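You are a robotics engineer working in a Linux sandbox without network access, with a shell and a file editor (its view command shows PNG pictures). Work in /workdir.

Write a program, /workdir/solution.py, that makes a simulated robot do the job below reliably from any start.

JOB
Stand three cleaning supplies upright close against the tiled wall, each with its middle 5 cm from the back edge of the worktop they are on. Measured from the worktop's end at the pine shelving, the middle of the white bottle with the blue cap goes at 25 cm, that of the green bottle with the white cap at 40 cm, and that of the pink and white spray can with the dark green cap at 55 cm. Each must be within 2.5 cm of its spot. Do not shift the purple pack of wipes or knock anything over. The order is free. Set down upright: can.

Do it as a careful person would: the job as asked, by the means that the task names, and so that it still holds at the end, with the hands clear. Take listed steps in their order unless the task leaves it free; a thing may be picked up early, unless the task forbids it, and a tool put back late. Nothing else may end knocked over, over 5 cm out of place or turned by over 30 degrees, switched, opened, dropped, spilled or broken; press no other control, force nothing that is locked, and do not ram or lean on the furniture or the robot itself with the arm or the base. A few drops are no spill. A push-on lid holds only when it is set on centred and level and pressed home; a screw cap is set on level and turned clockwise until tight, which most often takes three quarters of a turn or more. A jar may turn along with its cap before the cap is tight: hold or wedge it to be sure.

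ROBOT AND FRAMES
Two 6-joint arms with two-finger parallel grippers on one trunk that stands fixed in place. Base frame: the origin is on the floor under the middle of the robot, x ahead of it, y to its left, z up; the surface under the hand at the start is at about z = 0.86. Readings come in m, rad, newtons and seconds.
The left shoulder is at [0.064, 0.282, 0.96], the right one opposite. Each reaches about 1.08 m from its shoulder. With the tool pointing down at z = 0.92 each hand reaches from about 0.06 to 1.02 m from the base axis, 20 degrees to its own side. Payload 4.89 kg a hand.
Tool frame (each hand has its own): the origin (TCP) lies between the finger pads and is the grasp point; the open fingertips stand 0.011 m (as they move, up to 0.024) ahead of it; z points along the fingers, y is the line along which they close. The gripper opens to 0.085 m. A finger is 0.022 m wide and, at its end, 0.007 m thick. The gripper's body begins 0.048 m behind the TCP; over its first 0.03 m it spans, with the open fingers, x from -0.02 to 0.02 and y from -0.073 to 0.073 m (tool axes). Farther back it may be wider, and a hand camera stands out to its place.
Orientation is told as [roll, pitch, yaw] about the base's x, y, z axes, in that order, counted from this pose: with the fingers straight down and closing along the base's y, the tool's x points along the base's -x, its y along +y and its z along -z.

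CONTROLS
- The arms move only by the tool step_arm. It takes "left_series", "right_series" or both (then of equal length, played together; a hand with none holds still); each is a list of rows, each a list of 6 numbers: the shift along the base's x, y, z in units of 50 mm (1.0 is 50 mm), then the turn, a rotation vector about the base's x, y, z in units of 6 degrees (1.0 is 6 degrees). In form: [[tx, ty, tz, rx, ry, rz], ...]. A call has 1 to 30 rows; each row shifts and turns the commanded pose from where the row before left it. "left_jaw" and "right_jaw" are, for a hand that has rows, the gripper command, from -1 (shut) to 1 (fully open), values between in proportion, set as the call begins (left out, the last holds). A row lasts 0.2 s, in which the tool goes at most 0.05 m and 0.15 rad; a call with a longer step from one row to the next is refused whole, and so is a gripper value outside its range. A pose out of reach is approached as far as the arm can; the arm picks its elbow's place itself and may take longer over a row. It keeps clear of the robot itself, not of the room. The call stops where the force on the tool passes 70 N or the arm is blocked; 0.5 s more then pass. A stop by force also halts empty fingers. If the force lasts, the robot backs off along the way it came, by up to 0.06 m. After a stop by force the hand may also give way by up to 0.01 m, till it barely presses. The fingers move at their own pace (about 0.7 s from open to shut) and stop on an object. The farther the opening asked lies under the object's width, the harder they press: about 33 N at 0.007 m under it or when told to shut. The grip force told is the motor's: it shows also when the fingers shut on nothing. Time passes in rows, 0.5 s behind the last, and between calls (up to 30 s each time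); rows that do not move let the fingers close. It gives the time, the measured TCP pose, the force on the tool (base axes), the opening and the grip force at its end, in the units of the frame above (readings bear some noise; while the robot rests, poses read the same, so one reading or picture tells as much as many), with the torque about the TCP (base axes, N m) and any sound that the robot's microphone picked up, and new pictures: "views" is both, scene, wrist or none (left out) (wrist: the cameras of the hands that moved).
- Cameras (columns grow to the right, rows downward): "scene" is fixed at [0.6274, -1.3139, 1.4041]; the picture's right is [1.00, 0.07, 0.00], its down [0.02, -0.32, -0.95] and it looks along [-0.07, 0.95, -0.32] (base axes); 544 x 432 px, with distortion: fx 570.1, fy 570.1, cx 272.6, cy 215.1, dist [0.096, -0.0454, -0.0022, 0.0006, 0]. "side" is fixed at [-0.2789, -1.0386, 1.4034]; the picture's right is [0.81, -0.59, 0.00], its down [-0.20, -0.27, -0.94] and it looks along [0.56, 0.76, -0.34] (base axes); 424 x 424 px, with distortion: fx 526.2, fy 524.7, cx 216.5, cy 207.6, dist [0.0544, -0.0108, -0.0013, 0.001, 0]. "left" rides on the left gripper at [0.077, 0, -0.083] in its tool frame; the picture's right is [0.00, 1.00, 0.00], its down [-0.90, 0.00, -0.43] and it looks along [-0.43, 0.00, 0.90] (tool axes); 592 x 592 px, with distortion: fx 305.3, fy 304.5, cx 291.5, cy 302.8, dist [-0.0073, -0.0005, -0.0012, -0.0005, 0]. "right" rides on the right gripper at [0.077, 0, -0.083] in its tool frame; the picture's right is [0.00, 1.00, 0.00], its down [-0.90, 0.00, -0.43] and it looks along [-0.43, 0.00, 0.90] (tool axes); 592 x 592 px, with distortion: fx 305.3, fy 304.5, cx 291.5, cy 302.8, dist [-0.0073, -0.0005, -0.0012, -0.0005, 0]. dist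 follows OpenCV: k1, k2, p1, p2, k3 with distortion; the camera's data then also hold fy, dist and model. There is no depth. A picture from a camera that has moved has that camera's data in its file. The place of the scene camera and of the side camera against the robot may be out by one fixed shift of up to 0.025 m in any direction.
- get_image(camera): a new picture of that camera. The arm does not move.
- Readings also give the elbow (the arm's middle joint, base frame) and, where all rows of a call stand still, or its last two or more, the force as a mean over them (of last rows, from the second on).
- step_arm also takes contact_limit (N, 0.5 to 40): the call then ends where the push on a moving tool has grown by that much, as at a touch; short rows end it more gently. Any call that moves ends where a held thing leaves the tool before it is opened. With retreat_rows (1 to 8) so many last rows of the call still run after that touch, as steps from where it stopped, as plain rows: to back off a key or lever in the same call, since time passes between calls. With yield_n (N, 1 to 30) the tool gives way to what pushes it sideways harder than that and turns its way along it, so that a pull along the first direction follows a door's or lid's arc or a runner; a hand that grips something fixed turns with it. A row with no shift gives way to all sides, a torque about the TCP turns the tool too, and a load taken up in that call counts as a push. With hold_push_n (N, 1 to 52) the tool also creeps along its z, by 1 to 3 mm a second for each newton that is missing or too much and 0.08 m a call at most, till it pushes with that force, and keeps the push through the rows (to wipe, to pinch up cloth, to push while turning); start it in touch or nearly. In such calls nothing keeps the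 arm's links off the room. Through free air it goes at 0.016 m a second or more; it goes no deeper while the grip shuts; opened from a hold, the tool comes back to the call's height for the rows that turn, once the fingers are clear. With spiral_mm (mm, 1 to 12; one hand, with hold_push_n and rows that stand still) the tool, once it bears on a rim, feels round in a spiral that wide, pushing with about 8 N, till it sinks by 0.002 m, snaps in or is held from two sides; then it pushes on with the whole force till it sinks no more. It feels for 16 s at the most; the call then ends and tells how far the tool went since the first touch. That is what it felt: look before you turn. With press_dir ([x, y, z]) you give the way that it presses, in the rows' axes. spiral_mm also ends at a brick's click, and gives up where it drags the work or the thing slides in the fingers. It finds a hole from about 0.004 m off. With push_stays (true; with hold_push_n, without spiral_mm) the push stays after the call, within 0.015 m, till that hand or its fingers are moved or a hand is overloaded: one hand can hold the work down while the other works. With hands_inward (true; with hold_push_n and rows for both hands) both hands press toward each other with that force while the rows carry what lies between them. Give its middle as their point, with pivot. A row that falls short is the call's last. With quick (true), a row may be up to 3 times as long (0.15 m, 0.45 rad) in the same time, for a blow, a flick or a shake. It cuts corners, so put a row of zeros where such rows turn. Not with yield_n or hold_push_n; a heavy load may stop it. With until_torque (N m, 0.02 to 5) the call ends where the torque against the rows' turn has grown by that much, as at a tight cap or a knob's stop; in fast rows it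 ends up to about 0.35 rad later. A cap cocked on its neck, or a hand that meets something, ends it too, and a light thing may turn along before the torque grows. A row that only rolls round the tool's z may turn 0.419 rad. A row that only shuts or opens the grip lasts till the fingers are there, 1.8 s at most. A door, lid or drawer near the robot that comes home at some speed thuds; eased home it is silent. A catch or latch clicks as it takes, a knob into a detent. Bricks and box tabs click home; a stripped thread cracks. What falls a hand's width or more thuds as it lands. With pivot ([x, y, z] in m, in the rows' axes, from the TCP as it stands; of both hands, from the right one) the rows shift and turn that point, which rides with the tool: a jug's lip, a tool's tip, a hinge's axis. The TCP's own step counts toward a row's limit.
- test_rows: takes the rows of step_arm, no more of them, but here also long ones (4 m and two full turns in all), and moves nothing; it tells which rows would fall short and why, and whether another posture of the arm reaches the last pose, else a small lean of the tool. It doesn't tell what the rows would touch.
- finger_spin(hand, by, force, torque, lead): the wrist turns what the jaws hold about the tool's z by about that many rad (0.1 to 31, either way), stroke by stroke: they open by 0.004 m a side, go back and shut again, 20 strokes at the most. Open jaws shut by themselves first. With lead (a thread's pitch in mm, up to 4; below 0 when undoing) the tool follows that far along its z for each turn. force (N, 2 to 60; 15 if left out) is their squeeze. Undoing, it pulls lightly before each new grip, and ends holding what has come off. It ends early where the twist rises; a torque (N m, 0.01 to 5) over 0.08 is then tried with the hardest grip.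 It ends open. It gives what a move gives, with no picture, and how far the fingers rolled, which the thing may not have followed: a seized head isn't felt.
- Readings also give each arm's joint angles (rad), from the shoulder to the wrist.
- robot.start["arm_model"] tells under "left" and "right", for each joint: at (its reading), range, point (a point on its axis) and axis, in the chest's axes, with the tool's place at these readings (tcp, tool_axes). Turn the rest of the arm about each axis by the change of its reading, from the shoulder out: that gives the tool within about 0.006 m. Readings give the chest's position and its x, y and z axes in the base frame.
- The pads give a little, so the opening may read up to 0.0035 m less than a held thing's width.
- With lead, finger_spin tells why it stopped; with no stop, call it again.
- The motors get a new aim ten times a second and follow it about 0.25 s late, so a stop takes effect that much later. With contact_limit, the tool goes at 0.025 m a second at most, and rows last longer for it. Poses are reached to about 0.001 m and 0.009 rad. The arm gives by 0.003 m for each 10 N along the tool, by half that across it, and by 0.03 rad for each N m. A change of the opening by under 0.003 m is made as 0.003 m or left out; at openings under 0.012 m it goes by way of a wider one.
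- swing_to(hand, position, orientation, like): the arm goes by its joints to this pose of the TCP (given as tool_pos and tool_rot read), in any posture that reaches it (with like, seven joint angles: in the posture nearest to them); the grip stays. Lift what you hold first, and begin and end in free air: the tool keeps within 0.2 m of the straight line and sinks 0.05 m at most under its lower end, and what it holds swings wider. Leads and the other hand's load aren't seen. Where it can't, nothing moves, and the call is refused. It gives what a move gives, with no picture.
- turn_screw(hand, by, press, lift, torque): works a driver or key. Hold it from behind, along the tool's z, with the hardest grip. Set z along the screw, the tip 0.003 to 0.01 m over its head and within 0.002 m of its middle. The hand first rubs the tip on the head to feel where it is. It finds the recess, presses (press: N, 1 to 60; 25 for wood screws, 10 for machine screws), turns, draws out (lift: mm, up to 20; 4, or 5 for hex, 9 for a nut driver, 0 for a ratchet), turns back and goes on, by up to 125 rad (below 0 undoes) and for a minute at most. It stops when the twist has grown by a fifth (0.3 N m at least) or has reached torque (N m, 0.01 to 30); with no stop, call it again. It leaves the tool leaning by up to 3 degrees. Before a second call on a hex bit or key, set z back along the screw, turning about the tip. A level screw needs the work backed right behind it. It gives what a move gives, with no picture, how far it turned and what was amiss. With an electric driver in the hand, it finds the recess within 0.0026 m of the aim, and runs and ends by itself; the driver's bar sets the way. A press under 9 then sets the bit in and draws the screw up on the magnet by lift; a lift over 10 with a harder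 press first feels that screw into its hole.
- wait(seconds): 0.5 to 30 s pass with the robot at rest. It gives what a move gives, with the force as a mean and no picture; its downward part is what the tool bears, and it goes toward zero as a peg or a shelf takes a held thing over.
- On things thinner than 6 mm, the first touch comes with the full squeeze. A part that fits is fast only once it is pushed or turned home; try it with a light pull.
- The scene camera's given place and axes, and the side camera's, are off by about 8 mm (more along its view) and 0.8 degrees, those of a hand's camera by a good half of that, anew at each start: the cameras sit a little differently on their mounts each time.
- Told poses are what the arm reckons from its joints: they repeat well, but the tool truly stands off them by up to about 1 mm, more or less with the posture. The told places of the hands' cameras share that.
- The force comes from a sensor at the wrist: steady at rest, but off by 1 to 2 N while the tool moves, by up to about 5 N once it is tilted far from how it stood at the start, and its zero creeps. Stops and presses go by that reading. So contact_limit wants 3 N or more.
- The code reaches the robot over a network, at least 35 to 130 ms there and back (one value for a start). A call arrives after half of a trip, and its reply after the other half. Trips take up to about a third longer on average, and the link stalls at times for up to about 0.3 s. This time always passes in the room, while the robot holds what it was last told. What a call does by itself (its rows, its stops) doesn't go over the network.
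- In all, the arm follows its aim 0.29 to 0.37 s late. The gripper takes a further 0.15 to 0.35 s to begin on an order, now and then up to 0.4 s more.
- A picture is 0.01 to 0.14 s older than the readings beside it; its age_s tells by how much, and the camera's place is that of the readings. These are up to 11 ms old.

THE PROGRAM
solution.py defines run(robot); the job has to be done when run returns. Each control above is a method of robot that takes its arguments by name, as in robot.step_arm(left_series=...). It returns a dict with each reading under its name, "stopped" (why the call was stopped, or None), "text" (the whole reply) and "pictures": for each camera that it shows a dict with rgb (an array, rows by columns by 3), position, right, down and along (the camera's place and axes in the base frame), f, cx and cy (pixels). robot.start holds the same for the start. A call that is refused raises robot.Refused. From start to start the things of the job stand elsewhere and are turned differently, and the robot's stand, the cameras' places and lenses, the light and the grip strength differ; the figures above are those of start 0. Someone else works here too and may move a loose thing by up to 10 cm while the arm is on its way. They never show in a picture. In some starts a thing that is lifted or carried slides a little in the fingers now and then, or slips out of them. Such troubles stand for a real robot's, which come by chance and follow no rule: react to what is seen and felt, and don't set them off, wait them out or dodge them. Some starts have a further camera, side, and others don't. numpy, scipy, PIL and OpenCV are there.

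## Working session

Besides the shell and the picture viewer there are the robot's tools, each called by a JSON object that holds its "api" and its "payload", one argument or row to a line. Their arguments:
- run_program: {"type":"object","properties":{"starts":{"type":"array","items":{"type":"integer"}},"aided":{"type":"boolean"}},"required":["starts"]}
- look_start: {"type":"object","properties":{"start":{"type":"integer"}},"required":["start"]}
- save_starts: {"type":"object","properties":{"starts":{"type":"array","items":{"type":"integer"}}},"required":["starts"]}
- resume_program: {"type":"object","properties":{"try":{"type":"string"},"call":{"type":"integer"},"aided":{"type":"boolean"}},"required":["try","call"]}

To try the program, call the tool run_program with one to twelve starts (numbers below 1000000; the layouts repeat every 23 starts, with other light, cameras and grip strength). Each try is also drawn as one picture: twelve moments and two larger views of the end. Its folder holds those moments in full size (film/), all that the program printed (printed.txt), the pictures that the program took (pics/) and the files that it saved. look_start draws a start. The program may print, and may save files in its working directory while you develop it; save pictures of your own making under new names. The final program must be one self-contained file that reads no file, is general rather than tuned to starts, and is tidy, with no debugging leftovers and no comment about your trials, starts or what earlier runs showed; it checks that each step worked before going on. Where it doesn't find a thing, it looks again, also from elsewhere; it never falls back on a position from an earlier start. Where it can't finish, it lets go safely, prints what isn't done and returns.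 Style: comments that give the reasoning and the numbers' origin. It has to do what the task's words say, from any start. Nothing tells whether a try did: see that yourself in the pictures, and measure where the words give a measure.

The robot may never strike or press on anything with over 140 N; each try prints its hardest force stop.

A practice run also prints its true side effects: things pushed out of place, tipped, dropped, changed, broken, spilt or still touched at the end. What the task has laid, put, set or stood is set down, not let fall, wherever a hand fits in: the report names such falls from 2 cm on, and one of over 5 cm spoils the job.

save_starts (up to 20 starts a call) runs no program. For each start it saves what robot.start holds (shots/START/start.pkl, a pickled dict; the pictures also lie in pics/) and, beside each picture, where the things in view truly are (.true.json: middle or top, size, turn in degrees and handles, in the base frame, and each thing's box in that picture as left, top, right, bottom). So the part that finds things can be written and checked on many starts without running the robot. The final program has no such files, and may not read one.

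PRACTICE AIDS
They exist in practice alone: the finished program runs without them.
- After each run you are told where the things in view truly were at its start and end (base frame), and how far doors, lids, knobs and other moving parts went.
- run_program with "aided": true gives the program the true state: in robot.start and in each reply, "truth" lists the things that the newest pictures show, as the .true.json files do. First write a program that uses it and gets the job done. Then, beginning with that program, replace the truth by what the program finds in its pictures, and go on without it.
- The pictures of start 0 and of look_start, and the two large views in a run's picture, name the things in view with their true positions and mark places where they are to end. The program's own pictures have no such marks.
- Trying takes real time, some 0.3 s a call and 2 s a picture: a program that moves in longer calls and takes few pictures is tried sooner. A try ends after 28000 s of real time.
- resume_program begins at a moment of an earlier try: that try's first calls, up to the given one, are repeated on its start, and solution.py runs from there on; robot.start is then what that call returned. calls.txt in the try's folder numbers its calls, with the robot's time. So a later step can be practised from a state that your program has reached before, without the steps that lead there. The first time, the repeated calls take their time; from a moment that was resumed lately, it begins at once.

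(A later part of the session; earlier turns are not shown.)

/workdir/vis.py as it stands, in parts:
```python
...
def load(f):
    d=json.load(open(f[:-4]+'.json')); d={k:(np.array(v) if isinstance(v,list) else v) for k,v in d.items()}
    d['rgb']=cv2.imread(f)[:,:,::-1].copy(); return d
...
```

```bash
cd /workdir && cat src/c_plan.py
```

```text
# ---------------------------------------------------------------------------------------------
# The arms' geometry and the choice of grasps and paths
# ---------------------------------------------------------------------------------------------

class Arm:
    """Closed-form inverse kinematics in the elbow-up posture, and the arm's bulk as spheres.
    The right arm is the left one's mirror image."""

    def __init__(self, start, hand):
        model = start["arm_model"][hand]
        self.hand = hand
        self.mirror = np.array([1.0, 1.0 if hand == "left" else -1.0, 1.0])
        joints = [0, 1, 3, 4, 5, 6]  # the third reading belongs to no joint
        base, shoulder, elbow, wrist, knee, flange = np.array(model["point"])[joints]
        _, sideways, _, _, link, _ = np.array(model["axis"])[joints]
        hub = knee + ((flange - knee) @ link) * link  # where the last two axes cross
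        across = lambda v: np.linalg.norm(v - (v @ sideways) * sideways)
        self.base = (base + start["chest position"]) * self.mirror
        self.upper, self.fore = across(elbow - shoulder), across(wrist - elbow)
        self.link = across(hub - wrist)
        self.offset = abs((hub - base) @ sideways)
        self.upper_offset = abs((shoulder - base) @ sideways)
        self.tool = np.linalg.norm(model["tcp"] - hub)
        self.limits = np.array(model["range"])[joints]

    def solve(self, poses):
        """For each pose: the joint angles, the room to the arm's limits as a length, and the
        spheres of the links (the first 8 are the shoulder and the upper arm)."""
        axes = tool_axes(poses)
        tool_x, tool_z = axes[..., 0] * self.mirror, axes[..., 2] * self.mirror
        tcp = poses[:, :3] * self.mirror
        dot = lambda a, b: (a * b).sum(-1)
        hub = tcp - self.tool * tool_z
        out = hub - self.base
        radius = np.hypot(out[:, 0], out[:, 1])
        pan = np.arctan2(out[:, 1], out[:, 0]) + np.arcsin(np.minimum(self.offset / radius, 1))
        ahead = np.column_stack([np.cos(pan), np.sin(pan), 0 * pan])
        side = np.cross(UP, ahead)
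        link = np.cross(tool_z, side)
        link /= np.linalg.norm(link, axis=1, keepdims=True) + 1e-9
        wrist = hub + self.offset * side - self.link * link
        far, high = dot(wrist - self.base, ahead), wrist[:, 2] - self.base[2]
        span = np.hypot(far, high)
        bend = np.arccos(np.clip((span ** 2 - self.upper ** 2 - self.fore ** 2)
                                 / (2 * self.upper * self.fore), -1, 1))
        lean = np.arctan2(far, high) - np.arctan2(self.fore * np.sin(bend),
                                                  self.upper + self.fore * np.cos(bend))
        pitch = lean + bend - np.arctan2(-link[:, 2], dot(link, ahead))
        swing = np.arccos(np.clip(-dot(tool_z, side), -1, 1))
        roll = np.arctan2(dot(np.cross(link, tool_x), tool_z), -dot(link, tool_x))
        angles = np.column_stack([-pan, lean, bend, pitch, swing, roll])

        # Keep off the stretched elbow, the base's axis, the wrist's singular pose and the joints'
        # ends; 1 rad counts as 0.1 m.
        to_ends = np.minimum(angles - self.limits[:, 0], self.limits[:, 1] - angles).min(axis=1)
        room = np.min([self.upper + self.fore - span - 0.005, radius - self.offset - 0.03,
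                       0.1 * (np.sin(swing) - 0.3), 0.1 * (to_ends - 0.15)], axis=0)

        base = np.broadcast_to(self.base, hub.shape)
        elbow = base + self.upper * (np.sin(lean)[:, None] * ahead + np.cos(lean)[:, None] * UP)
        inward = self.upper_offset * side
        # (from, to, radius as seen in the scene pictures, number of spheres)
        capsules = [(base - inward, elbow - inward, 0.06, 8), (elbow - 0.6 * inward, elbow, 0.06, 2),
                    (elbow, wrist, 0.042, 10), (wrist + 0.015 * side, hub - self.link * link, 0.047, 5),
                    (hub - self.link * link, hub + 0.015 * link, 0.047, 4),
                    (hub - 0.015 * tool_z, tcp - 0.14 * tool_z, 0.045, 4)]
        centres = np.concatenate([np.linspace(a, b, n, axis=1) for a, b, _, n in capsules], axis=1)
        radii = np.repeat([c[2] for c in capsules], [c[3] for c in capsules])
        return angles, room, with_radii(centres * self.mirror, radii)


def with_radii(centres, radii):
    return np.concatenate([centres, np.broadcast_to(radii, centres.shape[:-1])[..., None]], -1)


def hand_spheres(opening):
    """The gripper and its camera in the tool's frame, from the sizes in the robot's description."""
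    spheres = [(0, 0, -0.095, 0.04), (0.077, 0, -0.095, 0.032), (0.045, 0, -0.115, 0.03)]
    for side in (-1, 1):
        spheres += [(x, side * (opening / 2 + 0.003), z, 0.005)
                    for x in (-0.006, 0.006) for z in (0.014, -0.005)]
        spheres += [(0, side * (opening / 2 + 0.009), -0.026, 0.013),
                    (0, side * (opening / 2 + 0.012), -0.045, 0.016),
                    (0, side * (opening / 4 + 0.031), -0.07, 0.021)]
    return np.array(spheres)


def carried(spheres, poses):
    """Spheres given in the tool's frame, at each of the poses."""
    centres = poses[:, None, :3] + np.einsum("nij,kj->nki", tool_axes(poses), spheres[:, :3])
    return with_radii(centres, spheres[:, 3])


def sphere_gap(a, b):
    a, b = a.reshape(-1, 4), b.reshape(-1, 4)
    return (cdist(a[:, :3], b[:, :3]) - a[:, 3:] - b[:, 3]).min() if len(b) else np.inf


def box_gap(spheres, low, high):
    beyond = np.maximum(np.array(low) - spheres[..., :3], spheres[..., :3] - np.array(high))
    distance = np.linalg.norm(np.maximum(beyond, 0), axis=-1) + np.minimum(beyond.max(axis=-1), 0)
    return (distance - spheres[..., 3]).min()


def sample_path(path, step=0.02):
    """Poses along straight legs between waypoints; a turn counts by its sweep at the wrist."""
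    poses = [np.array(path[:1], float)]
    for a, b in zip(path, path[1:]):
        count = int(max(np.linalg.norm(b[:3] - a[:3]), 0.25 * np.linalg.norm(b[3:] - a[3:])) / step)
        poses.append(np.linspace(a, b, count + 2)[1:])
    return np.vstack(poses)


@dataclass(frozen=True, eq=False)
class Transfer:
    """A planned move of one supply: the hand, its way in to the grasp, and how the supply ends."""
    hand: str
    grasp: Grasp
    opening: float
    entry: list
    goal: Placement
    merit: float


# Heights over the worktop. Sponges, mugs and brushes, up to LOW_THINGS tall, may be anywhere. Glass
# jugs and jars hardly show in a picture, so the back of the worktop to both sides of the row of
# spots counts as filled up to TALL_THINGS.
LOW_THINGS = 0.10
TALL_THINGS = 0.23
CARRYING_HEIGHTS = (0.135, 0.265)  # of the load's foot: over the low things, over the other supplies
HOVER = 0.025  # of a supply's foot, where the feeling for the worktop begins
AMPLE_GAP = 0.025  # more clearance than this is worth nothing more
LEAST_GAP = 0.003
FAR = 5.0


class Planner:
    """Chooses grasps and paths by their clearance from the room, the supplies and the robot."""

    # The robot's camera mast, measured in the scene pictures.
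    MAST = np.array([(-0.085, 0, z, 0.03) for z in np.arange(0.8, 1.45, 0.04)] + [(-0.06, 0, 1.52, 0.12)])
    SOLIDS = [((-FAR, -FAR, -FAR), (0, FAR, FAR)),  # wall
              ((-FAR, -FAR, -FAR), (SHELVING_DEPTH, 0, FAR)),  # shelving
              ((-FAR, -FAR, 0.08), (0.86, -0.09, 0.22)),  # the open door that juts out of it
              ((-FAR, -FAR, -FAR), (0.35, WHITE.spot - 0.115, TALL_THINGS - 0.04)),
              ((-FAR, CAN.spot + 0.15, -FAR), (0.35, FAR, TALL_THINGS))]
    # Where the tallest of the low things stand. Even a landing hand keeps its camera out of it.
    WASHING_UP = ((0.35, 0, -FAR), (0.50, FAR, LOW_THINGS))

    def __init__(self, arms, room, hand_poses, placements):
        self.arms, self.room, self.hand_poses, self.placements = arms, room, hand_poses, placements

    def gap(self, hand, path, opening=FULL_OPENING, grasp=None, ignore=None, landing=False):
        """The least clearance along a path. `ignore` is the supply that the hand goes for; when
        `landing`, the hand and its load may come down among the low things."""
        arm, poses = self.arms[hand], sample_path(path)
        angles, room, links = arm.solve(poses)
        if room.min() < 0 or np.abs(np.diff(angles, axis=0)).max(initial=0) > 0.4:
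            return min(room.min(), -0.001)
        gripper = carried(hand_spheres(opening), poses)
        load = carried(grasp.in_tool().spheres(), poses) if grasp else gripper[:, :0]
        everything = np.concatenate([links, gripper, load], axis=1)
        local = lambda spheres: with_radii(self.room.local(spheres[..., :3]), spheres[..., 3])

        other = HANDS[hand == "left"]
        other_pose = self.hand_poses[other][None]
        robot = np.vstack([self.MAST, self.arms[other].solve(other_pose)[2][0],
                           carried(hand_spheres(FULL_OPENING), other_pose)[0]])
        supplies = np.vstack([np.zeros((0, 4))] + [
            p.spheres() for s, p in self.placements.items() if s is not ignore])
        stand = np.array([(*(arm.base * arm.mirror - UP * drop), 0.075) for drop in (0, 0.06, 0.12)])
        outer = everything[:, 20:]  # from the wrist on
        to_own_arm = (np.linalg.norm(outer[:, :, None, :3] - links[:, None, :8, :3], axis=-1)
                      - outer[:, :, None, 3] - links[:, None, :8, 3]).min()
        robot_parts = everything[:, :everything.shape[1] - load.shape[1]]
        stooping = poses[:, 2].min() < WORKTOP_Z + 0.05  # for a supply that lies
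        among_low = links[:, 3:-2] if landing else everything[:, 3:]  # the shoulder can't be lifted
        # The robot holds its parts some 0.03 m apart by itself, so they get that much more.
        gaps = [room.min(), sphere_gap(everything, robot) - 0.03, to_own_arm - 0.02,
                sphere_gap(outer, stand) - 0.02, sphere_gap(everything, supplies),
                box_gap(local(among_low), (-FAR, 0, -FAR), (WORKTOP_DEPTH, FAR, LOW_THINGS)),
                box_gap(local(robot_parts), (-FAR, 0, -FAR), (WORKTOP_DEPTH, FAR, 0)) + 0.015 * landing,
                box_gap(local(gripper[:, :3]), *self.WASHING_UP) + (0.04 if stooping else 0.01),
                box_gap(local(robot_parts), *self.SOLIDS[0])]
        gaps += [box_gap(local(robot_parts if landing else everything), *box) for box in self.SOLIDS[1:]]
        return min(AMPLE_GAP, *gaps)

    def best_path(self, hand, paths, **kwargs):
        """Of the paths, the one with the best balance of clearance and shortness, and its merit."""
        best = None, -np.inf
        for path in sorted(paths, key=path_length):
            cost = 0.01 * path_length(path)
            if AMPLE_GAP - cost <= best[1]:
                break
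            gap = self.gap(hand, path, **kwargs)
            if gap >= LEAST_GAP and gap - cost > best[1]:
                best = path, gap - cost
        return best

    def route(self, hand, start, goal):
        """A path for the empty hand: straight, or over everything, or by way of the arm's front."""
        paths = [[start, goal]]
        for height in (0.33, 0.42):
            up, over = (np.r_[p[:2], max(p[2], WORKTOP_Z + height), p[3:]] for p in (start, goal))
            front = np.array([0.38, 0.2 * self.arms[hand].mirror[1], WORKTOP_Z + height, 10 * DEG, 0])
            for via in ([up], [over], [up, over], [front], [up, front], [front, over], [up, front, over]):
                paths.append([start, *via, goal])
        return self.best_path(hand, paths)[0]

    def leanings(self, hand, pose):
        """The pose as it is, and leaning more away from the shoulder, which gains reach higher up."""
        out = pose[:3] - self.arms[hand].base * self.arms[hand].mirror
        least = 20 * DEG * np.cos(pose[4] - np.arctan2(out[1], out[0]))
        return [pose] + [np.r_[pose[:3], least, pose[4]]] * int((least - pose[3]) * least > 0)

    def entries(self, hand, pick, upright):
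        """Ways for the open hand to a pose around a supply, each from where its camera sees it."""
        if not upright:
            over = np.r_[pick[:2], WORKTOP_Z + LOW_THINGS + 0.07, pick[3:]]
            return [[pose, shifted(pick, 0.05 * UP), pick] for pose in self.leanings(hand, over)]
        over = np.r_[pick[:2], WORKTOP_Z + TALL_THINGS + 0.045, pick[3:]]
        back = shifted(pick, -0.09 * heading(pick[4]) + 0.045 * UP)  # the fingertips are clear of it
        behind = np.r_[back[:2] - 0.06 * heading(pick[4])[:2], WORKTOP_Z + 0.30, back[3:]]
        return [[over, (over + pick) / 2, pick], [behind, back, pick]]

    def way_out(self, hand, pose, placement, opening=FULL_OPENING):
        """The clearest way up from a pose at a supply, as (gap, path): an entry in reverse."""
        paths = [entry[::-1] for entry in self.entries(hand, pose, placement.upright)]
        gaps = [self.gap(hand, path, opening, ignore=placement.supply, landing=True) for path in paths]
        return max(gaps), paths[np.argmax(gaps)]

    @cache
    def picks(self, hand, placement):
        """The workable ways to take a supply, as (merit, grasp, opening, entry), best first."""
        found = []
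        for cost, grasp, yaw, opening in grasp_choices(placement):
            for turn in (wrap(yaw), wrap(yaw) - np.copysign(2 * np.pi, wrap(yaw))):
                if abs(turn) < 1.5 * np.pi:
                    entries = self.entries(hand, grasp.pose(placement, turn), placement.upright)
                    entry, merit = self.best_path(hand, entries, opening=opening, ignore=grasp.supply,
                                                  landing=True)
                    found += [(merit - cost - 0.005 * abs(turn), grasp, opening, entry)] if entry else []
        return sorted(found, key=lambda pick: -pick[0])

    def places(self, hand, grasp, goal):
        """The workable poses to set a supply down as `goal`, as (merit, pose), best first.
        A standing supply may be turned any way."""
        found = []
        for yaw in self.room.yaw + np.arange(-60, 61, 10) * DEG if goal.upright else [goal.yaw]:
            place = grasp.pose(goal, yaw)
            gap = self.gap(hand, self.lead_in(place) + [place], ignore=grasp.supply, landing=True)
            if gap >= LEAST_GAP:
                gap = min(gap, self.way_out(hand, place, goal)[0])
            if gap >= LEAST_GAP:
                slack = min(self.arms[hand].solve(place[None])[1][0], 0.06)
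                found.append((gap + 0.2 * slack - 0.003 * abs(yaw - self.room.yaw), place))
        return sorted(found, key=lambda entry: -entry[0])

    def set_back(self, pose):
        """The pose kept 0.13 m from the wall. Higher up, the arms reach no nearer."""
        return shifted(pose, -max(0.13 - self.room.local(pose[:3])[0], 0) * heading(self.room.yaw))

    def lead_in(self, place):
        """From the carrying height down to just over a set-down pose."""
        return [shifted(self.set_back(place), CARRYING_HEIGHTS[0] * UP), shifted(place, HOVER * UP)]

    def lift(self, hand, grasp, start, height):
        """The way up from `start` until all of the load is `height` over the worktop, or None."""
        paths = []
        for up in self.leanings(hand, self.set_back(start)):
            load = grasp.held_at(up).spheres()
            rise = max(WORKTOP_Z + height - np.min(load[:, 2] - load[:, 3]), 0)
            paths.append([start, shifted(start, min(HOVER, rise) * UP), shifted(up, rise * UP)])
        return self.best_path(hand, paths, opening=grasp.width, grasp=grasp, ignore=grasp.supply, landing=True)[0]

    def carry(self, hand, grasp, start, goal):
        """The best way for the loaded hand from `start` to the head of the lead-in, as
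        (merit, lift, path, set-down pose), or None."""
        options = dict(opening=grasp.width, grasp=grasp, ignore=grasp.supply)
        lifts = [(height, lift) for height in CARRYING_HEIGHTS if (lift := self.lift(hand, grasp, start, height))]
        found = []
        for (merit, place), (height, lift) in itertools.product(self.places(hand, grasp, goal)[:4], lifts):
            end = self.lead_in(place)[0]
            depth, along, _ = self.room.local(lift[-1][:3])
            lane = self.room.local(end[:3])[1]
            detours = [[], [(0.3, lane)], [(depth, lane)], [(0.3, along), (0.3, lane)],
                       [(depth, along + 0.12), (0.3, lane)], [(0.3, lane + 0.12)], [(0.3, lane - 0.12)]]
            paths = [[lift[-1], *(np.r_[self.room.point(*corner)[:2], place[2] + height, end[3:]]
                                  for corner in detour), end] for detour in detours]
            path, path_merit = self.best_path(hand, paths, **options)
            if path:
                found.append((merit + path_merit - 0.05 * height, lift, path, place))
                if path_merit > AMPLE_GAP / 2:
                    break
        return max(found, key=lambda way: way[0], default=None)

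    def transfer(self, placement, goal):
        """The best way to bring a supply from its placement to `goal`, or None."""
        found = []
        for hand in HANDS:
            workable = 0
            for merit, grasp, opening, entry in self.picks(hand, placement)[:20]:
                way = self.carry(hand, grasp, entry[-1], goal)
                if way and self.route(hand, self.hand_poses[hand], entry[0]):
                    found.append(Transfer(hand, grasp, opening, entry, grasp.held_at(way[-1]), merit + way[0]))
                    workable += 1
                if workable == 3:
                    break
        return max(found, key=lambda transfer: transfer.merit, default=None)


def grasp_choices(placement):
    """Ways to grip a supply, as (cost, grasp, the tool's yaw, opening). A cost is the clearance
    that is worth giving up to avoid that way."""
    supply = placement.supply
    if not placement.upright:
        for height, tilt in itertools.product(supply.lying_grips, (52, 58, 65, 78, 90, 102, 115)):
            back = supply.half_widths(height)[1] - 0.019  # keeps it 6 mm off the gripper's body
            grasp = Grasp(supply, height, back, tilt * DEG, across_wide=True)
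            yield 2e-4 * abs(tilt - 65), grasp, placement.yaw, FULL_OPENING
        return
    for height, tilt in supply.grips:
        # Held 10 mm short of its axis, it stays clear of the gripper's body at these tilts.
        grasp = Grasp(supply, height, 0.010 * min(tilt / 37, 1), tilt * DEG)
        # Higher up a bottle tapers, and has less way to slide before it is lost.
        cost = 1e-4 * abs(tilt - 55) + 0.7 * (height - supply.grips[0][0])
        if supply.is_round:
            turns = [(yaw * DEG, 0) for yaw in range(-120, 121, 20)]
        else:  # fingers that are somewhat askew turn a bottle square as they shut
            turns = [(placement.yaw + flip + skew * DEG, 6e-4 * abs(skew))
                     for flip in (0, np.pi) for skew in (0, -12, 12, -24, 24)]
            for side in (-1, 1):  # its wide side leaves the open fingers only a few millimetres
                wide = replace(grasp, back=0.004, across_wide=True)
                yield cost + 0.018, wide, placement.yaw + side * np.pi / 2, FULL_OPENING
        for yaw, skew_cost in turns:
            yield cost + skew_cost, grasp, yaw, FULL_OPENING
            yield cost + skew_cost + 0.005, grasp, yaw, grasp.width + 0.02


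def path_length(path):
    legs = np.diff(path, axis=0)
    return np.linalg.norm(legs[:, :3], axis=1).sum() + 0.1 * np.linalg.norm(legs[:, 3:], axis=1).sum()
```

```bash
cd /workdir && cat src/d_body.py src/e_job.py src/z_dev.py
```

```text
# ---------------------------------------------------------------------------------------------
# Moving the hands
# ---------------------------------------------------------------------------------------------

ROW_TIME = 0.2
ROW_UNITS = np.array([0.05] * 3 + [6 * DEG] * 3)
MOST_ROWS = 30
STILL = [[0.0] * 6]
TOOL_DOWN = np.diag([-1.0, 1.0, -1.0])  # the pose that the robot's angles are counted from


class Body:
    """The robot's controls in terms of tool poses, with the newest readings."""

    def __init__(self, robot):
        self.robot = robot
        self.reading = robot.start
        # The yaw is carried along because a reading can't tell +180 from -180 degrees.
        self.yaws = dict.fromkeys(HANDS, 0.0)

    def axes(self, hand):
        return Rotation.from_euler("xyz", self.reading[f"{hand}_tool_rot"]).as_matrix() @ TOOL_DOWN

    def pose(self, hand):
        axes = self.axes(hand)
        yaw = self.yaws[hand] + wrap(np.arctan2(-axes[0, 1], axes[1, 1]) - self.yaws[hand])
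        return np.r_[self.reading[f"{hand}_tool_pos"], np.arctan2(-axes[2, 0], -axes[2, 2]), yaw]

    def poses(self):
        return {hand: self.pose(hand) for hand in HANDS}

    def opening(self, hand):
        return self.reading[f"{hand}_gripper_width"]

    def step(self, **arguments):
        """One call of step_arm; returns why it was stopped or refused, or None."""
        try:
            self.reading = self.robot.step_arm(**arguments)
        except self.robot.Refused as refusal:
            return str(refusal)
        return self.reading["stopped"]

    def rows(self, hand, poses):
        """Rows that lead from the hand's measured pose through the given ones."""
        points = np.vstack([self.pose(hand)[:3], poses[:, :3]])
        turns = Rotation.from_matrix(np.concatenate([self.axes(hand)[None], tool_axes(poses)]))
        steps = np.hstack([np.diff(points, axis=0), (turns[1:] * turns[:-1].inv()).as_rotvec()])
        return (steps / ROW_UNITS).tolist()

    def follow(self, paths, speed=0.2, **options):
        """Moves each hand along its waypoints; returns why a call was stopped, or None."""
        legs = {hand: timed([self.pose(hand), *path], speed) for hand, path in paths.items()}
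        count = max(map(len, legs.values()))
        for poses in legs.values():
            poses += poses[-1:] * (count - len(poses))
        for chunk in np.array_split(np.arange(count), -(-count // (MOST_ROWS - 1))):
            parts = {hand: np.array(poses)[chunk] for hand, poses in legs.items()}
            rows = {f"{hand}_series": self.rows(hand, part) + STILL for hand, part in parts.items()}
            stopped = self.step(**rows, **options)
            for hand, part in parts.items():
                nearest = np.linalg.norm(part[:, :3] - self.pose(hand)[:3], axis=1).argmin()
                self.yaws[hand] = part[nearest if stopped else -1, 4]
                if not stopped and np.linalg.norm(self.pose(hand)[:3] - part[-1, :3]) > 0.01:
                    stopped = f"the {hand} hand fell short"
            if stopped:
                return stopped
        return None

    def move(self, hand, path, speed=0.2, **options):
        stopped = self.follow({hand: path}, speed, **options)
        if stopped:
            raise Trouble(f"the {hand} arm was stopped: {stopped}")

    def lower(self, hand, distance):
        """Sinks by at most `distance`; returns whether it ended on a touch. Rows of 1.5 mm keep
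        what the arm's lag adds to the 4 N of the touch to a few newtons."""
        depths = np.arange(0.0015, distance, 0.0015)
        poses = np.array([shifted(self.pose(hand), -depth * UP) for depth in depths])
        return any(self.step(**{f"{hand}_series": self.rows(hand, part)}, contact_limit=4)
                   for part in np.array_split(poses, -(-len(poses) // MOST_ROWS)))

    def set_jaws(self, hand, opening):
        """Opens or shuts the fingers; 1.2 s cover their delay and their travel."""
        command = float(np.clip(2 * opening / FULL_OPENING - 1, -1, 1))
        self.step(**{f"{hand}_series": STILL * 6, f"{hand}_jaw": command})

    def picture(self, camera):
        return self.robot.get_image(camera=camera)["pictures"][camera]


def timed(path, speed):
    """One pose a row along the waypoints, each leg eased in and out so that a load isn't jerked."""
    poses = []
    for a, b in zip(path, path[1:]):
        length = max(np.linalg.norm(b[:3] - a[:3]), 0.36 * np.linalg.norm(b[3:] - a[3:]))
        if length > 5e-4 or (b is path[-1] and not poses):
            count = int(np.ceil(length / (speed * ROW_TIME))) + 2
            shares = np.minimum(1.0, np.minimum(np.arange(1, count + 1), np.arange(count, 0, -1)) / 3)
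            shares = np.cumsum(shares) / shares.sum()
            poses += [a + share * (b - a) for share in shares]
    return poses


# ---------------------------------------------------------------------------------------------
# The job
# ---------------------------------------------------------------------------------------------

def stations(left, right):
    """Poses for both hands, each given as (x, y, z, tilt in degrees)."""
    return {hand: np.array([*pose[:3], pose[3] * DEG, 0]) for hand, pose in zip(HANDS, (left, right))}


# Close to the robot and half a metre over the worktop, so they are free wherever the room stands.
PARKED = stations((0.27, 0.38, 1.34, 0), (0.30, -0.45, 1.34, 0))
IN_FRONT = stations((0.36, 0.20, 1.37, 0), (0.36, -0.25, 1.37, 0))
LOOKING_UP = stations((0.40, 0.15, 1.42, 25), (0.40, -0.25, 1.42, 25))
LOOKING_BACK = stations((0.30, 0.15, 1.35, -30), (0.30, -0.25, 1.35, -35))

SURE = 0.2  # likeness: a supply that is there scores 0.27 and more, a chance match 0.11 at most
ON_SPOT = 0.016  # the 0.025 allowed, less the error of the measuring
AIM_DEPTH = SPOT_DEPTH + 0.004  # leaves a bottle's 0.04 half width some more room to the tiles
NUDGE = 0.015  # a supply that shows farther than this from where it was found has been moved
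SLOW, BRISK = 0.12, 0.18  # speeds with a load: off the worktop, and through the air
MOST_TRANSFERS = 12
MOST_CARRIES = 8


class Job:
    """Looks, moves one supply, and looks again, until all of them stand on their spots."""

    def __init__(self, robot):
        self.body = Body(robot)
        self.arms = {hand: Arm(robot.start, hand) for hand in HANDS}
        self.mounts, self.room, self.views, self.placements = {}, None, [], {}

    def planner(self):
        return Planner(self.arms, self.room, self.body.poses(), self.placements)

    def look(self, hand):
        return View.of(self.body.picture(hand)).remounted(*self.mounts[hand])

    def go(self, hand, pose):
        route = self.planner().route(hand, self.body.pose(hand), pose)
        if route is None:
            raise Trouble(f"the {hand} arm has no clear way")
        self.body.move(hand, route[1:])

    def visit(self, poses):
        """Brings the empty hands to their poses, and returns those that got there."""
        arrived = []
        for hand, pose in poses.items():
            with suppress(Trouble):
                self.go(hand, pose)
                arrived.append(hand)
        return arrived

    def over_worktop(self, left=0.23, right=0.62):
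        """Stations that look down on the back of the worktop, that far from its end."""
        return stations(*((*self.room.point(0.42, along, 0.40), 22) for along in (left, right)))

    # -- Looking ------------------------------------------------------------------------------

    def take_bearings(self):
        """Finds the cameras' mounts and the room: roughly from afar, then from over the worktop."""
        shots = {hand: [] for hand in HANDS}

        def measure(hands):
            for hand in hands:
                tool = self.body.pose(hand)[:3], self.body.axes(hand)
                shots[hand].append((View.of(self.body.picture(hand)), tool))
                self.mounts[hand] = find_mount(*zip(*shots[hand]))
            views = [view.remounted(*self.mounts[hand]) for hand in HANDS for view, _ in shots[hand]]
            self.room = find_room(views) or self.room

        self.body.follow({hand: [shifted(pose, 0.09 * UP)] for hand, pose in self.body.poses().items()})
        for poses in (IN_FRONT, LOOKING_UP, PARKED):
            self.body.follow({hand: [pose] for hand, pose in poses.items()})
            measure(HANDS)
            if self.room:
                return measure(self.visit(self.over_worktop()))
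        raise Trouble("the worktop's back edge and end were not found")

    def survey(self):
        """Finds the supplies afresh from two stations a hand, and from more while one is missing."""
        self.views = []
        tour = [self.over_worktop(), IN_FRONT, PARKED, LOOKING_BACK, self.over_worktop(0.4, 1.0)]
        for count, poses in enumerate(tour, 1):
            self.views += [self.look(hand) for hand in self.visit(poses)]
            if count >= 2:
                found = [find(self.views, supply, self.room) for supply in SUPPLIES]
                self.placements = {placement.supply: placement for placement, score in found if score > SURE}
                if len(self.placements) == len(SUPPLIES):
                    break
        self.visit(PARKED)

    # -- Deciding -----------------------------------------------------------------------------

    def spot(self, supply):
        return Placement.standing(supply, *self.room.point(AIM_DEPTH, supply.spot)[:2], self.room.yaw)

    def stopovers(self, placement, upright):
        """Placements for a supply on bare bits of the worktop's front, where the arms are freest."""
        kind, turns = (Placement.standing, [0]) if upright else (Placement.lying, [90, -90, 45, -45])
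        alongs = sorted(np.arange(0.2, 0.9, 0.075), key=lambda along: abs(self.room.point(0, along)[1]))
        for turn, along in itertools.product(turns, alongs):
            stopover = kind(placement.supply, *self.room.point(0.64, along)[:2], self.room.yaw + turn * DEG)
            if is_bare(self.views, stopover, placement):
                yield stopover

    def by_stopover(self, placement):
        """A transfer to where the supply can be gripped anew for its spot, or None."""
        planner, supply = self.planner(), placement.supply
        for stopover in self.stopovers(placement, placement.upright):
            transfer = planner.transfer(placement, stopover)
            if transfer:
                later = Planner(self.arms, self.room, PARKED, self.placements | {supply: transfer.goal})
                if later.transfer(transfer.goal, self.spot(supply)):
                    return transfer
        return None

    def next_transfer(self):
        """Lying supplies go first, since the hand needs the most room for them; then the easiest."""
        planner = self.planner()
        for upright in (False, True):
            waiting = [placement for placement in self.placements.values()
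                       if placement.upright == upright and self.room.off_spot(placement) > ON_SPOT]
            direct = (planner.transfer(placement, self.spot(placement.supply)) for placement in waiting)
            transfer = (max(filter(None, direct), key=lambda transfer: transfer.merit, default=None)
                        or next(filter(None, map(self.by_stopover, waiting)), None))
            if transfer:
                return transfer
        return None

    # -- Handling -----------------------------------------------------------------------------

    def reach_for(self, transfer):
        """Puts the open fingers around the supply, aiming anew from a picture at each waypoint."""
        hand, grasp, pick = transfer.hand, transfer.grasp, transfer.entry[-1]
        found = seen = self.placements[grasp.supply]
        self.go(hand, transfer.entry[0])
        views = []
        for waypoint in [*transfer.entry[1:], pick]:
            views.append(self.look(hand))
            seen = refit(views, seen, turn=not found.upright)
            shift = np.linalg.norm(seen.at(grasp.height) - found.at(grasp.height))
            if shift > NUDGE or likeness(views[-1:], seen) < SURE:
                raise Trouble("it is not where it was")
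            if len(views) == 1 and transfer.opening < FULL_OPENING:
                self.body.set_jaws(hand, transfer.opening)
            correction = grasp.pose(seen, pick[4] + wrap(seen.yaw - found.yaw)) - pick
            self.body.move(hand, [waypoint + correction], SLOW, contact_limit=8)

    def grip(self, hand, grasp):
        """Shuts the fingers. They turn a bottle square, so their opening tells which side they hold."""
        self.body.set_jaws(hand, 0)
        misfit = lambda grasp: abs(self.body.opening(hand) - grasp.width)
        grasp = min(grasp, replace(grasp, across_wide=not grasp.across_wide), key=misfit)
        if misfit(grasp) > 0.01:
            raise Trouble(f"the fingers shut to {self.body.opening(hand) * 1000:.0f} mm")
        return GripWatch(self.look(hand), self.body.pose(hand), grasp)

    def holds(self, hand):
        return self.body.opening(hand) > 0.012  # the green cap's tip, less what the pads give

    def stayed_put(self, hand, watch):
        """Whether the load sits in the fingers as it did at the last look."""
        if not self.holds(hand):
            raise Trouble("it slipped out of the fingers")
        return not watch.has_slid(self.look(hand), self.body.pose(hand))

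    def carry(self, hand, watch, way):
        """Follows a way until the load rests on the worktop. Returns False as soon as the way needs
        planning anew."""
        _, lift, path, place = way
        legs = [(pose, dict(speed=SLOW)) for pose in lift[1:]]
        legs += [(pose, dict(speed=BRISK)) for pose in sample_path(path, step=0.25)[1:]]
        legs += [(shifted(place, HOVER * UP), dict(speed=SLOW, contact_limit=5))]
        for pose, options in legs:
            stopped = self.body.follow({hand: [pose]}, **options)
            if stopped:
                self.body.set_jaws(hand, 0)  # empty fingers need a moment to show it
            if not self.stayed_put(hand, watch) or stopped:
                return False
        # A touch at another height than the worktop's is on something else, or with the load askew.
        touched = self.body.lower(hand, HOVER + 0.015)
        level = abs(self.body.pose(hand)[2] - place[2]) < 0.015
        return self.stayed_put(hand, watch) and touched and level

    def set_down(self, hand, watch, goals):
        """Brings the load to the first of the goals that it can reach as it now sits in the hand,
        or else straight down."""
        for _ in range(MOST_CARRIES):
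            planner = self.planner()
            ways = (planner.carry(hand, watch.grasp, self.body.pose(hand), goal) for goal in goals)
            way = next(filter(None, ways), None)
            if way is None or self.carry(hand, watch, way):
                break
        else:
            way = None
        if way is None:
            self.body.lower(hand, self.body.pose(hand)[2] - WORKTOP_Z)
        self.placements[watch.grasp.supply] = watch.grasp.held_at(self.body.pose(hand))

    def perform(self, transfer):
        """Moves one supply. However that goes, the hand ends empty and parked."""
        hand, supply, opening = transfer.hand, transfer.grasp.supply, transfer.opening
        origin = self.placements[supply]
        try:
            self.reach_for(transfer)
            watch = self.grip(hand, transfer.grasp)
            self.set_down(hand, watch, [transfer.goal, *self.stopovers(origin, True), origin])
            opening = FULL_OPENING
        except Trouble as trouble:
            print(f"The {supply.name} needs another try: {trouble}.")
        if self.holds(hand):
            self.body.set_jaws(hand, opening)
        _, path = self.planner().way_out(hand, self.body.pose(hand), self.placements[supply],
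                                         self.body.opening(hand))
        self.body.follow({hand: path[1:]}, SLOW)
        self.visit({hand: PARKED[hand]})
        if self.body.opening(hand) < FULL_OPENING - 0.002:
            self.body.set_jaws(hand, FULL_OPENING)

    def report(self):
        for supply in SUPPLIES:
            placement = self.placements.get(supply)
            if placement is None:
                print(f"Not done: the {supply.name} was not found.")
            elif not placement.upright:
                print(f"Not done: the {supply.name} lies on its side.")
            else:
                off = self.room.off_spot(placement)
                print(f"{'Done' if off <= ON_SPOT else 'Not done'}: the {supply.name} stands "
                      f"{off * 1000:.0f} mm from its spot.")


def run(robot):
    job = Job(robot)
    try:
        job.take_bearings()
        job.survey()
        for _ in range(MOST_TRANSFERS):
            transfer = job.next_transfer()
            if transfer is None:
                break
            job.perform(transfer)
            job.survey()
    except Trouble as trouble:
        print(f"Stopped: {trouble}.")
    job.report()


# ---- development logging (not part of the final program) ----
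import sys, pickle, time
_LOG = []
def _note(*a): _LOG.append(' '.join(map(str, a)))
_perform, _look, _survey, _follow, _step, _run, _slid, _refit = Job.perform, Job.look, Job.survey, Body.follow, Body.step, run, GripWatch.has_slid, refit
_J = {}
def perform(self, t):
    g = t.grasp
    print('%s %s h%d t%d w%d yaw %d op%d ->%s %s' % (g.supply.name[:5], t.hand[0], g.height*1e3, g.tilt/DEG, g.across_wide, t.entry[-1][4]/DEG, t.opening*1e3, self.room.local(t.goal.foot)[:2].round(2), '' if t.goal.upright else 'lying'))
    _note('PERFORM', g, t.hand)
    _perform(self, t)
def survey(self):
    _survey(self)
    _note('SURVEY', len(self.views), [(s.name[:5], p.at(.1).round(3).tolist(), int(p.yaw/DEG), p.upright, round(float(likeness(self.views, p)), 2)) for s, p in self.placements.items()])
    if len(self.views) != 4: print('survey views', len(self.views), [s.name[:5] for s in self.placements])
def step(self, **k):
    r = _step(self, **k); h = 'left' if 'left_series' in k else 'right'
    _note('  step', h[0], 't=%.1f' % self.reading['clock'], self.pose(h).round(3).tolist(), 'w', self.opening(h), 'F', self.reading[h+'_ft_force'], {a: b for a, b in k.items() if 'series' not in a}, r or '')
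    if r and k.get('contact_limit') != 4: print('  stop t=%.0f' % self.reading['clock'], r[:70])
    return r
def has_slid(self, view, pose):
    r = _slid(self, view, pose); g = self.grasp
    _note('  watch', r, round(g.height, 3), round(g.back, 3), round(g.tilt/DEG))
    if r: print('  slid h%d b%d t%d' % (g.height*1e3, g.back*1e3, g.tilt/DEG))
    return r
_picture = Body.picture
_PICS = []
def picture(self, camera):
    p = _picture(self, camera); _note('  picture', len(_PICS), camera)
    _PICS.append(dict(hand=camera, pic=p, pose=self.pose(camera), opening=self.opening(camera), clock=self.reading['clock']))
    return p
_bear = Job.take_bearings
def take_bearings(self):
    _J['job'] = self; _bear(self); _note('ROOM', self.room, self.mounts); print('room %.3f %.3f %.1f' % (self.room.x, self.room.y, self.room.yaw/DEG))
def refit(views, placement, *a, **k):
    r = _refit(views, placement, *a, **k)
    if sys._getframe(1).f_code.co_name == 'reach_for': _note('  refit', r.at(.1).round(4).tolist(), int(r.yaw/DEG), round(float(likeness(views, r)), 2))
    return r
Job.perform, Job.survey, Body.step, GripWatch.has_slid, Body.picture, Job.take_bearings = perform, survey, step, has_slid, picture, take_bearings
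def run(robot):
    t0 = time.time()
    try: _run(robot)
    finally:
        j = _J['job']; print('clock %.0f real %.0f pics %d' % (j.body.reading['clock'], time.time()-t0, len(_PICS)))
        open('log.txt', 'w').write('\n'.join(_LOG)+'\n')
        pickle.dump(dict(pics=_PICS, room=j.room and (j.room.x, j.room.y, j.room.yaw), mounts=j.mounts), open('pics.pkl', 'wb'))
```

```bash
cd /workdir && cat tplan.py tjob.py tlie.py lg.sh sp.py ds.py; ls runs shots | head -120
```

```text
import sys,time
exec(open('src/a_head.py').read()+open('src/c_plan.py').read())
from tr import *; from ds import true_placement
PARK={'left':np.array([.27,.38,1.34,0,0]),'right':np.array([.30,-.45,1.34,0,0])}
for s in map(int,sys.argv[1:]):
    T=truth(s); st=start(s); w=T['kitchen unit worktop']['top']; room=Room(w[0]+.4,w[1]+.65,0)
    pl={u:true_placement(globals(),u,T) for u in SUPPLIES}
    arms={h:Arm(st,h) for h in HANDS}
    todo=list(SUPPLIES)
    while todo:
        P=Planner(arms,room,PARK,pl); t0=time.time()
        r=[(P.transfer(pl[u],Placement.standing(u,*room.point(.054,u.spot)[:2],0)),u) for u in todo]; ok=[x for x in r if x[0]]
        if not ok: print(s,'FAIL',[u.name for u in todo]); break
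        t,u=max(ok,key=lambda x:x[0].merit); dt=time.time()-t0; pick=t.entry[-1]
        m,lift,path,place=P.carry(t.hand,t.grasp,pick,t.goal)
        out=P.way_out(t.hand,place,u)
        print(s,u.name[:5],t.hand[0],'h%d t%d w%d yaw %d op%d e%s pl %d n%d lift %.2f m %.3f gaps %.3f %.3f out %s %.3f %.0fs'%(t.grasp.height*1e3,t.grasp.tilt/DEG,t.grasp.across_wide,pick[4]/DEG,t.opening*1e3,'UB'[int(abs(t.entry[0][:2]-pick[:2]).max()>.01)],place[4]/DEG,len(path),lift[-1][2]-lift[0][2],t.merit,P.gap(t.hand,t.entry,t.opening,ignore=u,landing=True),P.gap(t.hand,path,t.grasp.width,t.grasp,u),'UB'[int(abs(out[1][-1][:2]-place[:2]).max()>.01)],out[0],dt),*[x[1].name[:5] for x in r if not x[0]])
        pl[u]=t.goal; todo.remove(u)
"""offline: stations and next_transfer with true placements"""
import sys,time
exec(''.join(open('src/%s.py'%f).read() for f in 'a_head b_see c_plan d_body e_job'.split()))
from tr import *; from ds import true_placement
class R: pass
for s in map(int,sys.argv[1:]):
    T=truth(s); st=start(s); w=T['kitchen unit worktop']['top']; r=R(); r.start=st
    j=Job(r); j.room=Room(w[0]+.4,w[1]+.65,0); j.placements={u:true_placement(globals(),u,T) for u in SUPPLIES}
    cur=j.body.poses(); j.body.poses=lambda:dict(cur); out=[]
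    for name,poses,blind in (('up',{h:shifted(p,.09*UP) for h,p in cur.items()},1),('front',IN_FRONT,1),('lookup',LOOKING_UP,1),('park',PARKED,1),('near',j.over_worktop(.22,.62),0),('front',IN_FRONT,0),('park',PARKED,0),('back',LOOKING_BACK,0),('far',j.over_worktop(.4,1.),0),('park',PARKED,0)):
        for h in HANDS:
            P=j.planner(); rt=[cur[h],poses[h]] if blind else P.route(h,cur[h],poses[h])
            g=rt and P.gap(h,rt)
            if not rt or g<.02 or len(rt)>2: out.append('%s.%s:%s'%(name,h[0],rt and '%d/%.3f'%(len(rt),g)))
            if rt: cur[h]=poses[h]
    print(s,j.room.x,round(j.room.y,3),*out)
"""offline: can a supply that lies at a random place be brought to its spot?  tlie.py first last"""
import sys,time
src=''.join(open('src/%s.py'%f).read() for f in 'a_head b_see c_plan d_body e_job'.split())
src=src.replace("        return min(AMPLE_GAP, *gaps)","        self.last=np.round(gaps,3)\n        return min(AMPLE_GAP, *gaps)").replace("            return min(room.min(), -0.001)","            self.last=('reach',room.min().round(3),room.argmin(),len(room),np.abs(np.diff(angles, axis=0)).max(initial=0).round(2))\n            return min(room.min(), -0.001)")
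exec(src)
np.set_printoptions(linewidth=200,suppress=True,legacy='1.25')
from tr import *; from ds import true_placement
class R: pass
def case(k):
    rng=np.random.default_rng(abs(k)); s=int(rng.integers(23))
    if k==-1: s=0
    if k==-9: s=9
    T=truth(s); w=T['kitchen unit worktop']['top']; r=R(); r.start=start(s)
    j=Job(r); j.room=Room(w[0]+.4,w[1]+.65,0); j.placements={u:true_placement(globals(),u,T) for u in SUPPLIES}
    j.body.poses=lambda:dict(PARKED); j.wipes=np.array(T['pack of floor wipes']['centre'])
    if k==-9: return j,GREEN,s
    if k==-1:
        j.placements[GREEN]=j.spot(GREEN); j.placements[WHITE]=Placement.lying(WHITE,.787,-.045,-121*DEG); return j,WHITE,s
    u=SUPPLIES[rng.integers(3)]
    for v in SUPPLIES:
        if rng.random()<.5 or not j.placements[v].upright: j.placements[v]=j.spot(v)
    while True:
        p=Placement.lying(u,*j.room.point(rng.uniform(.06,.75),rng.uniform(.12,.72))[:2],rng.uniform(-np.pi,np.pi)); sp=p.spheres(); loc=with_radii(j.room.local(sp[:,:3]),sp[:,3])
        if min(sphere_gap(sp,j.placements[v].spheres()) for v in SUPPLIES if v is not u)>0 and min(box_gap(loc,*b) for b in Planner.SOLIDS)>0: break
    j.placements[u]=p; return j,u,s
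def stub(j):
    def bare(views,placement,leaving):
        sp=placement.spheres()*[1,1,0,1]+[0,0,0,.04]; loc=j.room.local(sp[:,:3])
        return (loc[:,0]+sp[:,3]).max()<.8 and (loc[:,1]-sp[:,3]).min()>0 and sphere_gap(sp,np.r_[j.wipes[:2],0,.1])>0 and all(sphere_gap(p.spheres()*[1,1,0,1],sp)>0 for p in j.placements.values() if p.supply is not leaving.supply)
    globals()['is_bare']=bare
if __name__=='__main__':
  ks=range(int(sys.argv[1]),int(sys.argv[2])) if sys.argv[1]!='k' else map(int,sys.argv[2:])
  for k in ks:
    j,u,s=case(k); stub(j); p=j.placements[u]; t0=time.time(); out=[]
    head='%d L%d bk%.2f %s d%.2f a%.2f y%d others %s:'%(k,s,j.room.x,u.name[:5],*j.room.local(p.at(.11))[:2],p.yaw/DEG,[v.name[0] for v in SUPPLIES if j.room.off_spot(j.placements[v])<.02])
    for n in range(6):
        t=j.next_transfer()
        if not t: break
        g=t.grasp; j.placements[g.supply]=t.goal
        out.append('%s%s(h%d t%d)%s'%(g.supply.name[0],t.hand[0].upper(),g.height*1e3,g.tilt/DEG,'' if j.room.off_spot(t.goal)<.02 else '>stop' if t.goal.upright else '>lie%d'%(t.goal.yaw/DEG)))
        if j.room.off_spot(j.placements[u])<.02: break
    print('ok  ' if j.room.off_spot(j.placements[u])<.02 else 'FAIL',head,*out,'%.0fs'%(time.time()-t0),flush=True)
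# lg.sh run fromtime totime
awk -v a=$2 -v b=$3 '{ if (match($0,/t=[0-9.]+/) && $1=="step") t=substr($0,RSTART+2,RLENGTH-2)+0; if (t>=a && t<=b) print }' runs/$1/log.txt | sed -e 's/^PERFORM.*height=/PERFORM h=/' -e 's/np.True_/T/g; s/np.False_/F/g; s/: the force on the tool changed.*/ CONTACT/; s/: the held thing left.*/ LEFT/; s/^  step //; s/ {} $//; s/contact_limit/cl/' | awk '/^  picture/{printf " pic%s", $2; next} /^  (watch|refit)/{printf " |%s", $0; next} {printf "\n%s", $0}' | cut -c1-210
echo
"""python3 sp.py runs/X cols size idx...  -> pics/a.png"""
import sys,pickle,cv2,numpy as np
d=pickle.load(open(sys.argv[1]+'/pics.pkl','rb')); cols,size=int(sys.argv[2]),int(sys.argv[3]); ims=[]
for i in map(int,sys.argv[4:]):
    im=cv2.resize(np.asarray(d['pics'][i]['pic']['rgb'])[:,:,::-1].copy(),(size,size),interpolation=cv2.INTER_AREA)
    cv2.putText(im,'%d %s'%(i,d['pics'][i]['hand']),(4,16),0,.55,(0,255,255),1); ims.append(im)
while len(ims)%cols: ims.append(0*ims[0])
cv2.imwrite('pics/a.png',np.vstack([np.hstack(ims[i:i+cols]) for i in range(0,len(ims),cols)]))
"""dev: dataset access"""
import pickle,glob,numpy as np,json
def logs(pat='runs/00[67]_start*/log.pkl'):
    for f in sorted(glob.glob(pat)):
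        d=pickle.load(open(f,'rb')); yield f.split('/')[1],d
def true_placement(ns,u,T):
    N={'white bottle':'cream cleaner','green bottle':'washing-up liquid','spray can':'air freshener can'}
    t=T.get(N[u.name])
    if t is None: return None
    c=np.array(t['centre']); P=ns['Placement']; DEG=np.pi/180
    half={'white bottle':.103,'green bottle':.1125,'spray can':.0975}[u.name]
    if t['tilt']<45: return P.standing(u,c[0],c[1],t['yaw']*DEG,c[2]-half)
    yaw=(t['yaw']-90)*DEG; c=c+ns['heading'](yaw)*(u.height/2-half)
    return P.lying(u,c[0],c[1],yaw,.86 if c[2]>.86 else .797)

def calibrated(ns,d):
    """views of a log, with the mounts found from its first pictures"""
    M={}
    for h in ('left','right'):
        ls=[l for l in d['log'][:4] if l['hand']==h]
        M[h]=ns['find_mount']([ns['View'].of(l['pic']) for l in ls],[(l['pose'][:3],ns['tool_axes'](l['pose'])) for l in ls])
    return lambda l: ns['View'].of(l['pic']).remounted(*M[l['hand']])
runs:
003_start3
004_start9
005_start0
006_start0
007_start1
007_start10
007_start2
007_start4
007_start5
007_start6
007_start7
007_start8
008_start14
008_start15
009_start46
010_start12
010_start13
010_start17
010_start20
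010_start46
010_start9
011_start46
011_start49
011_start55
011_start57

shots:
0
1
10
11
12
13
14
15
16
17
18
19
2
20
21
22
23
24
25
26
27
28
29
3
30
31
32
33
34
35
36
37
38
39
4
5
6
7
8
9
```

```bash
cd /workdir && python3 - <<'E'
import json
t=json.load(open('shots/11/pics/000_scene.true.json')) if __import__('os').path.exists('shots/11/pics/000_scene.true.json') else None
import glob
print(glob.glob('shots/11/*'), glob.glob('shots/11/pics/*'))
print(json.dumps(t)[:3000])
E
```

```text
['shots/11/start.pkl', 'shots/11/pics'] ['shots/11/pics/000_scene.png', 'shots/11/pics/000_left.json', 'shots/11/pics/000_left.png', 'shots/11/pics/000_side.true.json', 'shots/11/pics/000_scene.json', 'shots/11/pics/000_scene.true.json', 'shots/11/pics/000_right.true.json', 'shots/11/pics/000_right.png', 'shots/11/pics/000_left.true.json', 'shots/11/pics/000_side.json', 'shots/11/pics/000_right.json', 'shots/11/pics/000_side.png']
{"time_s": 0.0, "things": [{"name": "cream cleaner", "centre": [0.441, 0.379, 0.963], "size": [0.08, 0.046, 0.205], "yaw": 0.0, "tilt": 0, "foot_top_z": [0.86, 1.065], "box": [183, 118, 209, 168]}, {"name": "kitchen unit worktop", "top": [0.591, -0.253, 0.86], "size": [1.292, 0.776], "yaw": -90.0}, {"name": "washing-up liquid", "centre": [0.452, 0.19, 0.972], "size": [0.078, 0.05, 0.225], "yaw": 0.0, "tilt": 0, "foot_top_z": [0.86, 1.085], "box": [205, 143, 229, 183]}, {"name": "air freshener can", "centre": [0.325, -0.037, 0.957], "size": [0.057, 0.057, 0.195], "yaw": 12.0, "tilt": 0, "foot_top_z": [0.86, 1.055], "box": [192, 223, 213, 260]}, {"name": "pack of floor wipes", "centre": [0.286, -0.304, 0.886], "size": [0.215, 0.112, 0.053], "yaw": 7.0, "tilt": 0, "foot_top_z": [0.86, 0.913], "box": [177, 292, 263, 352]}, {"name": "cream cleaner flip lid", "centre":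 [0.441, 0.379, 1.07], "handles": [[0.441, 0.357, 1.067]], "moves": "turns", "axis": [-1.0, 0.0, 0.0], "pivot": [0.441, 0.399, 1.067], "now": -0.0, "shut_open": [0.0, 150.0], "box": [187, 111, 199, 120]}, {"name": "lid", "centre": [0.325, -0.037, 1.05], "size": [0.057, 0.057, 0.052], "yaw": 12.0, "tilt": 0, "foot_top_z": [1.024, 1.076]}, {"name": "wooden scrubbing brush", "centre": [0.54, 0.23, 0.907], "size": [0.049, 0.048, 0.094], "yaw": 0.0, "tilt": 0, "foot_top_z": [0.86, 0.954], "box": [234, 160, 242, 169]}, {"name": "nail brush", "centre": [0.615, -0.03, 0.877], "size": [0.095, 0.036, 0.034], "yaw": 88.0, "tilt": 0, "foot_top_z": [0.86, 0.894], "box": [279, 210, 298, 236]}, {"name": "towel roll", "centre": [0.616, 0.48, 1.051], "corners": [[0.674, 0.514, 1.063], [0.56, 0.51, 1.072], [0.567, 0.443, 1.084], [0.675, 0.445, 1.084]], "top_z": 1.142, "box": [223, 57, 265, 117]}, {"name": "spray arm", "centre": [0.545, -0.02, 0.868], "size": [0.244, 0.04, 0.017], "yaw": 84.0, "tilt": 0, "foot_top_z": [0.86, 0.877], "box": [255, 202, 281, 258]}, {"name": "sponge", "centre": [0.53, -0.22, 0.876], "corners": [[0.568, -0.181, 0.863], [0.48, -0.2, 0.863], [0.492, -0.259, 0.863], [0.58, -0.24, 0.889]], "top_z": 0.892, "box": [270, 257, 307, 290]}, {"name": "vinegar mister button", "centre": [0.703, 0.37, 0.981], "handles": [[0.703, 0.37, 0.987]], "moves": "slides", "axis": [0.0, 0.0, -1.0], "now": -0.0, "shut_open": [0.0, 0.004]}, {"name": "vinegar mister cap", "centre": [0.703, 0.37, 0.978], "size": [0.022, 0.022, 0.029], "yaw": -70.0, "tilt": 0, "foot_top_z": [0.964, 0.993]}, {"name": "water mister button", "centre": [0.734, 0.321, 0.981], "handles": [[0.734, 0.321, 0.987]], "moves": "slides", "axis": [0.0, 0.0, -1.0], "now": -0.0, "shut_open": [0.0, 0.004]}, {"name": "water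 mister cap", "centre": [0.734, 0.321, 0.978], "size": [0.022, 0.022, 0.029], "yaw": -70.0, "tilt": 0, "foot_top_z": [0.964, 0.993]}]}
```

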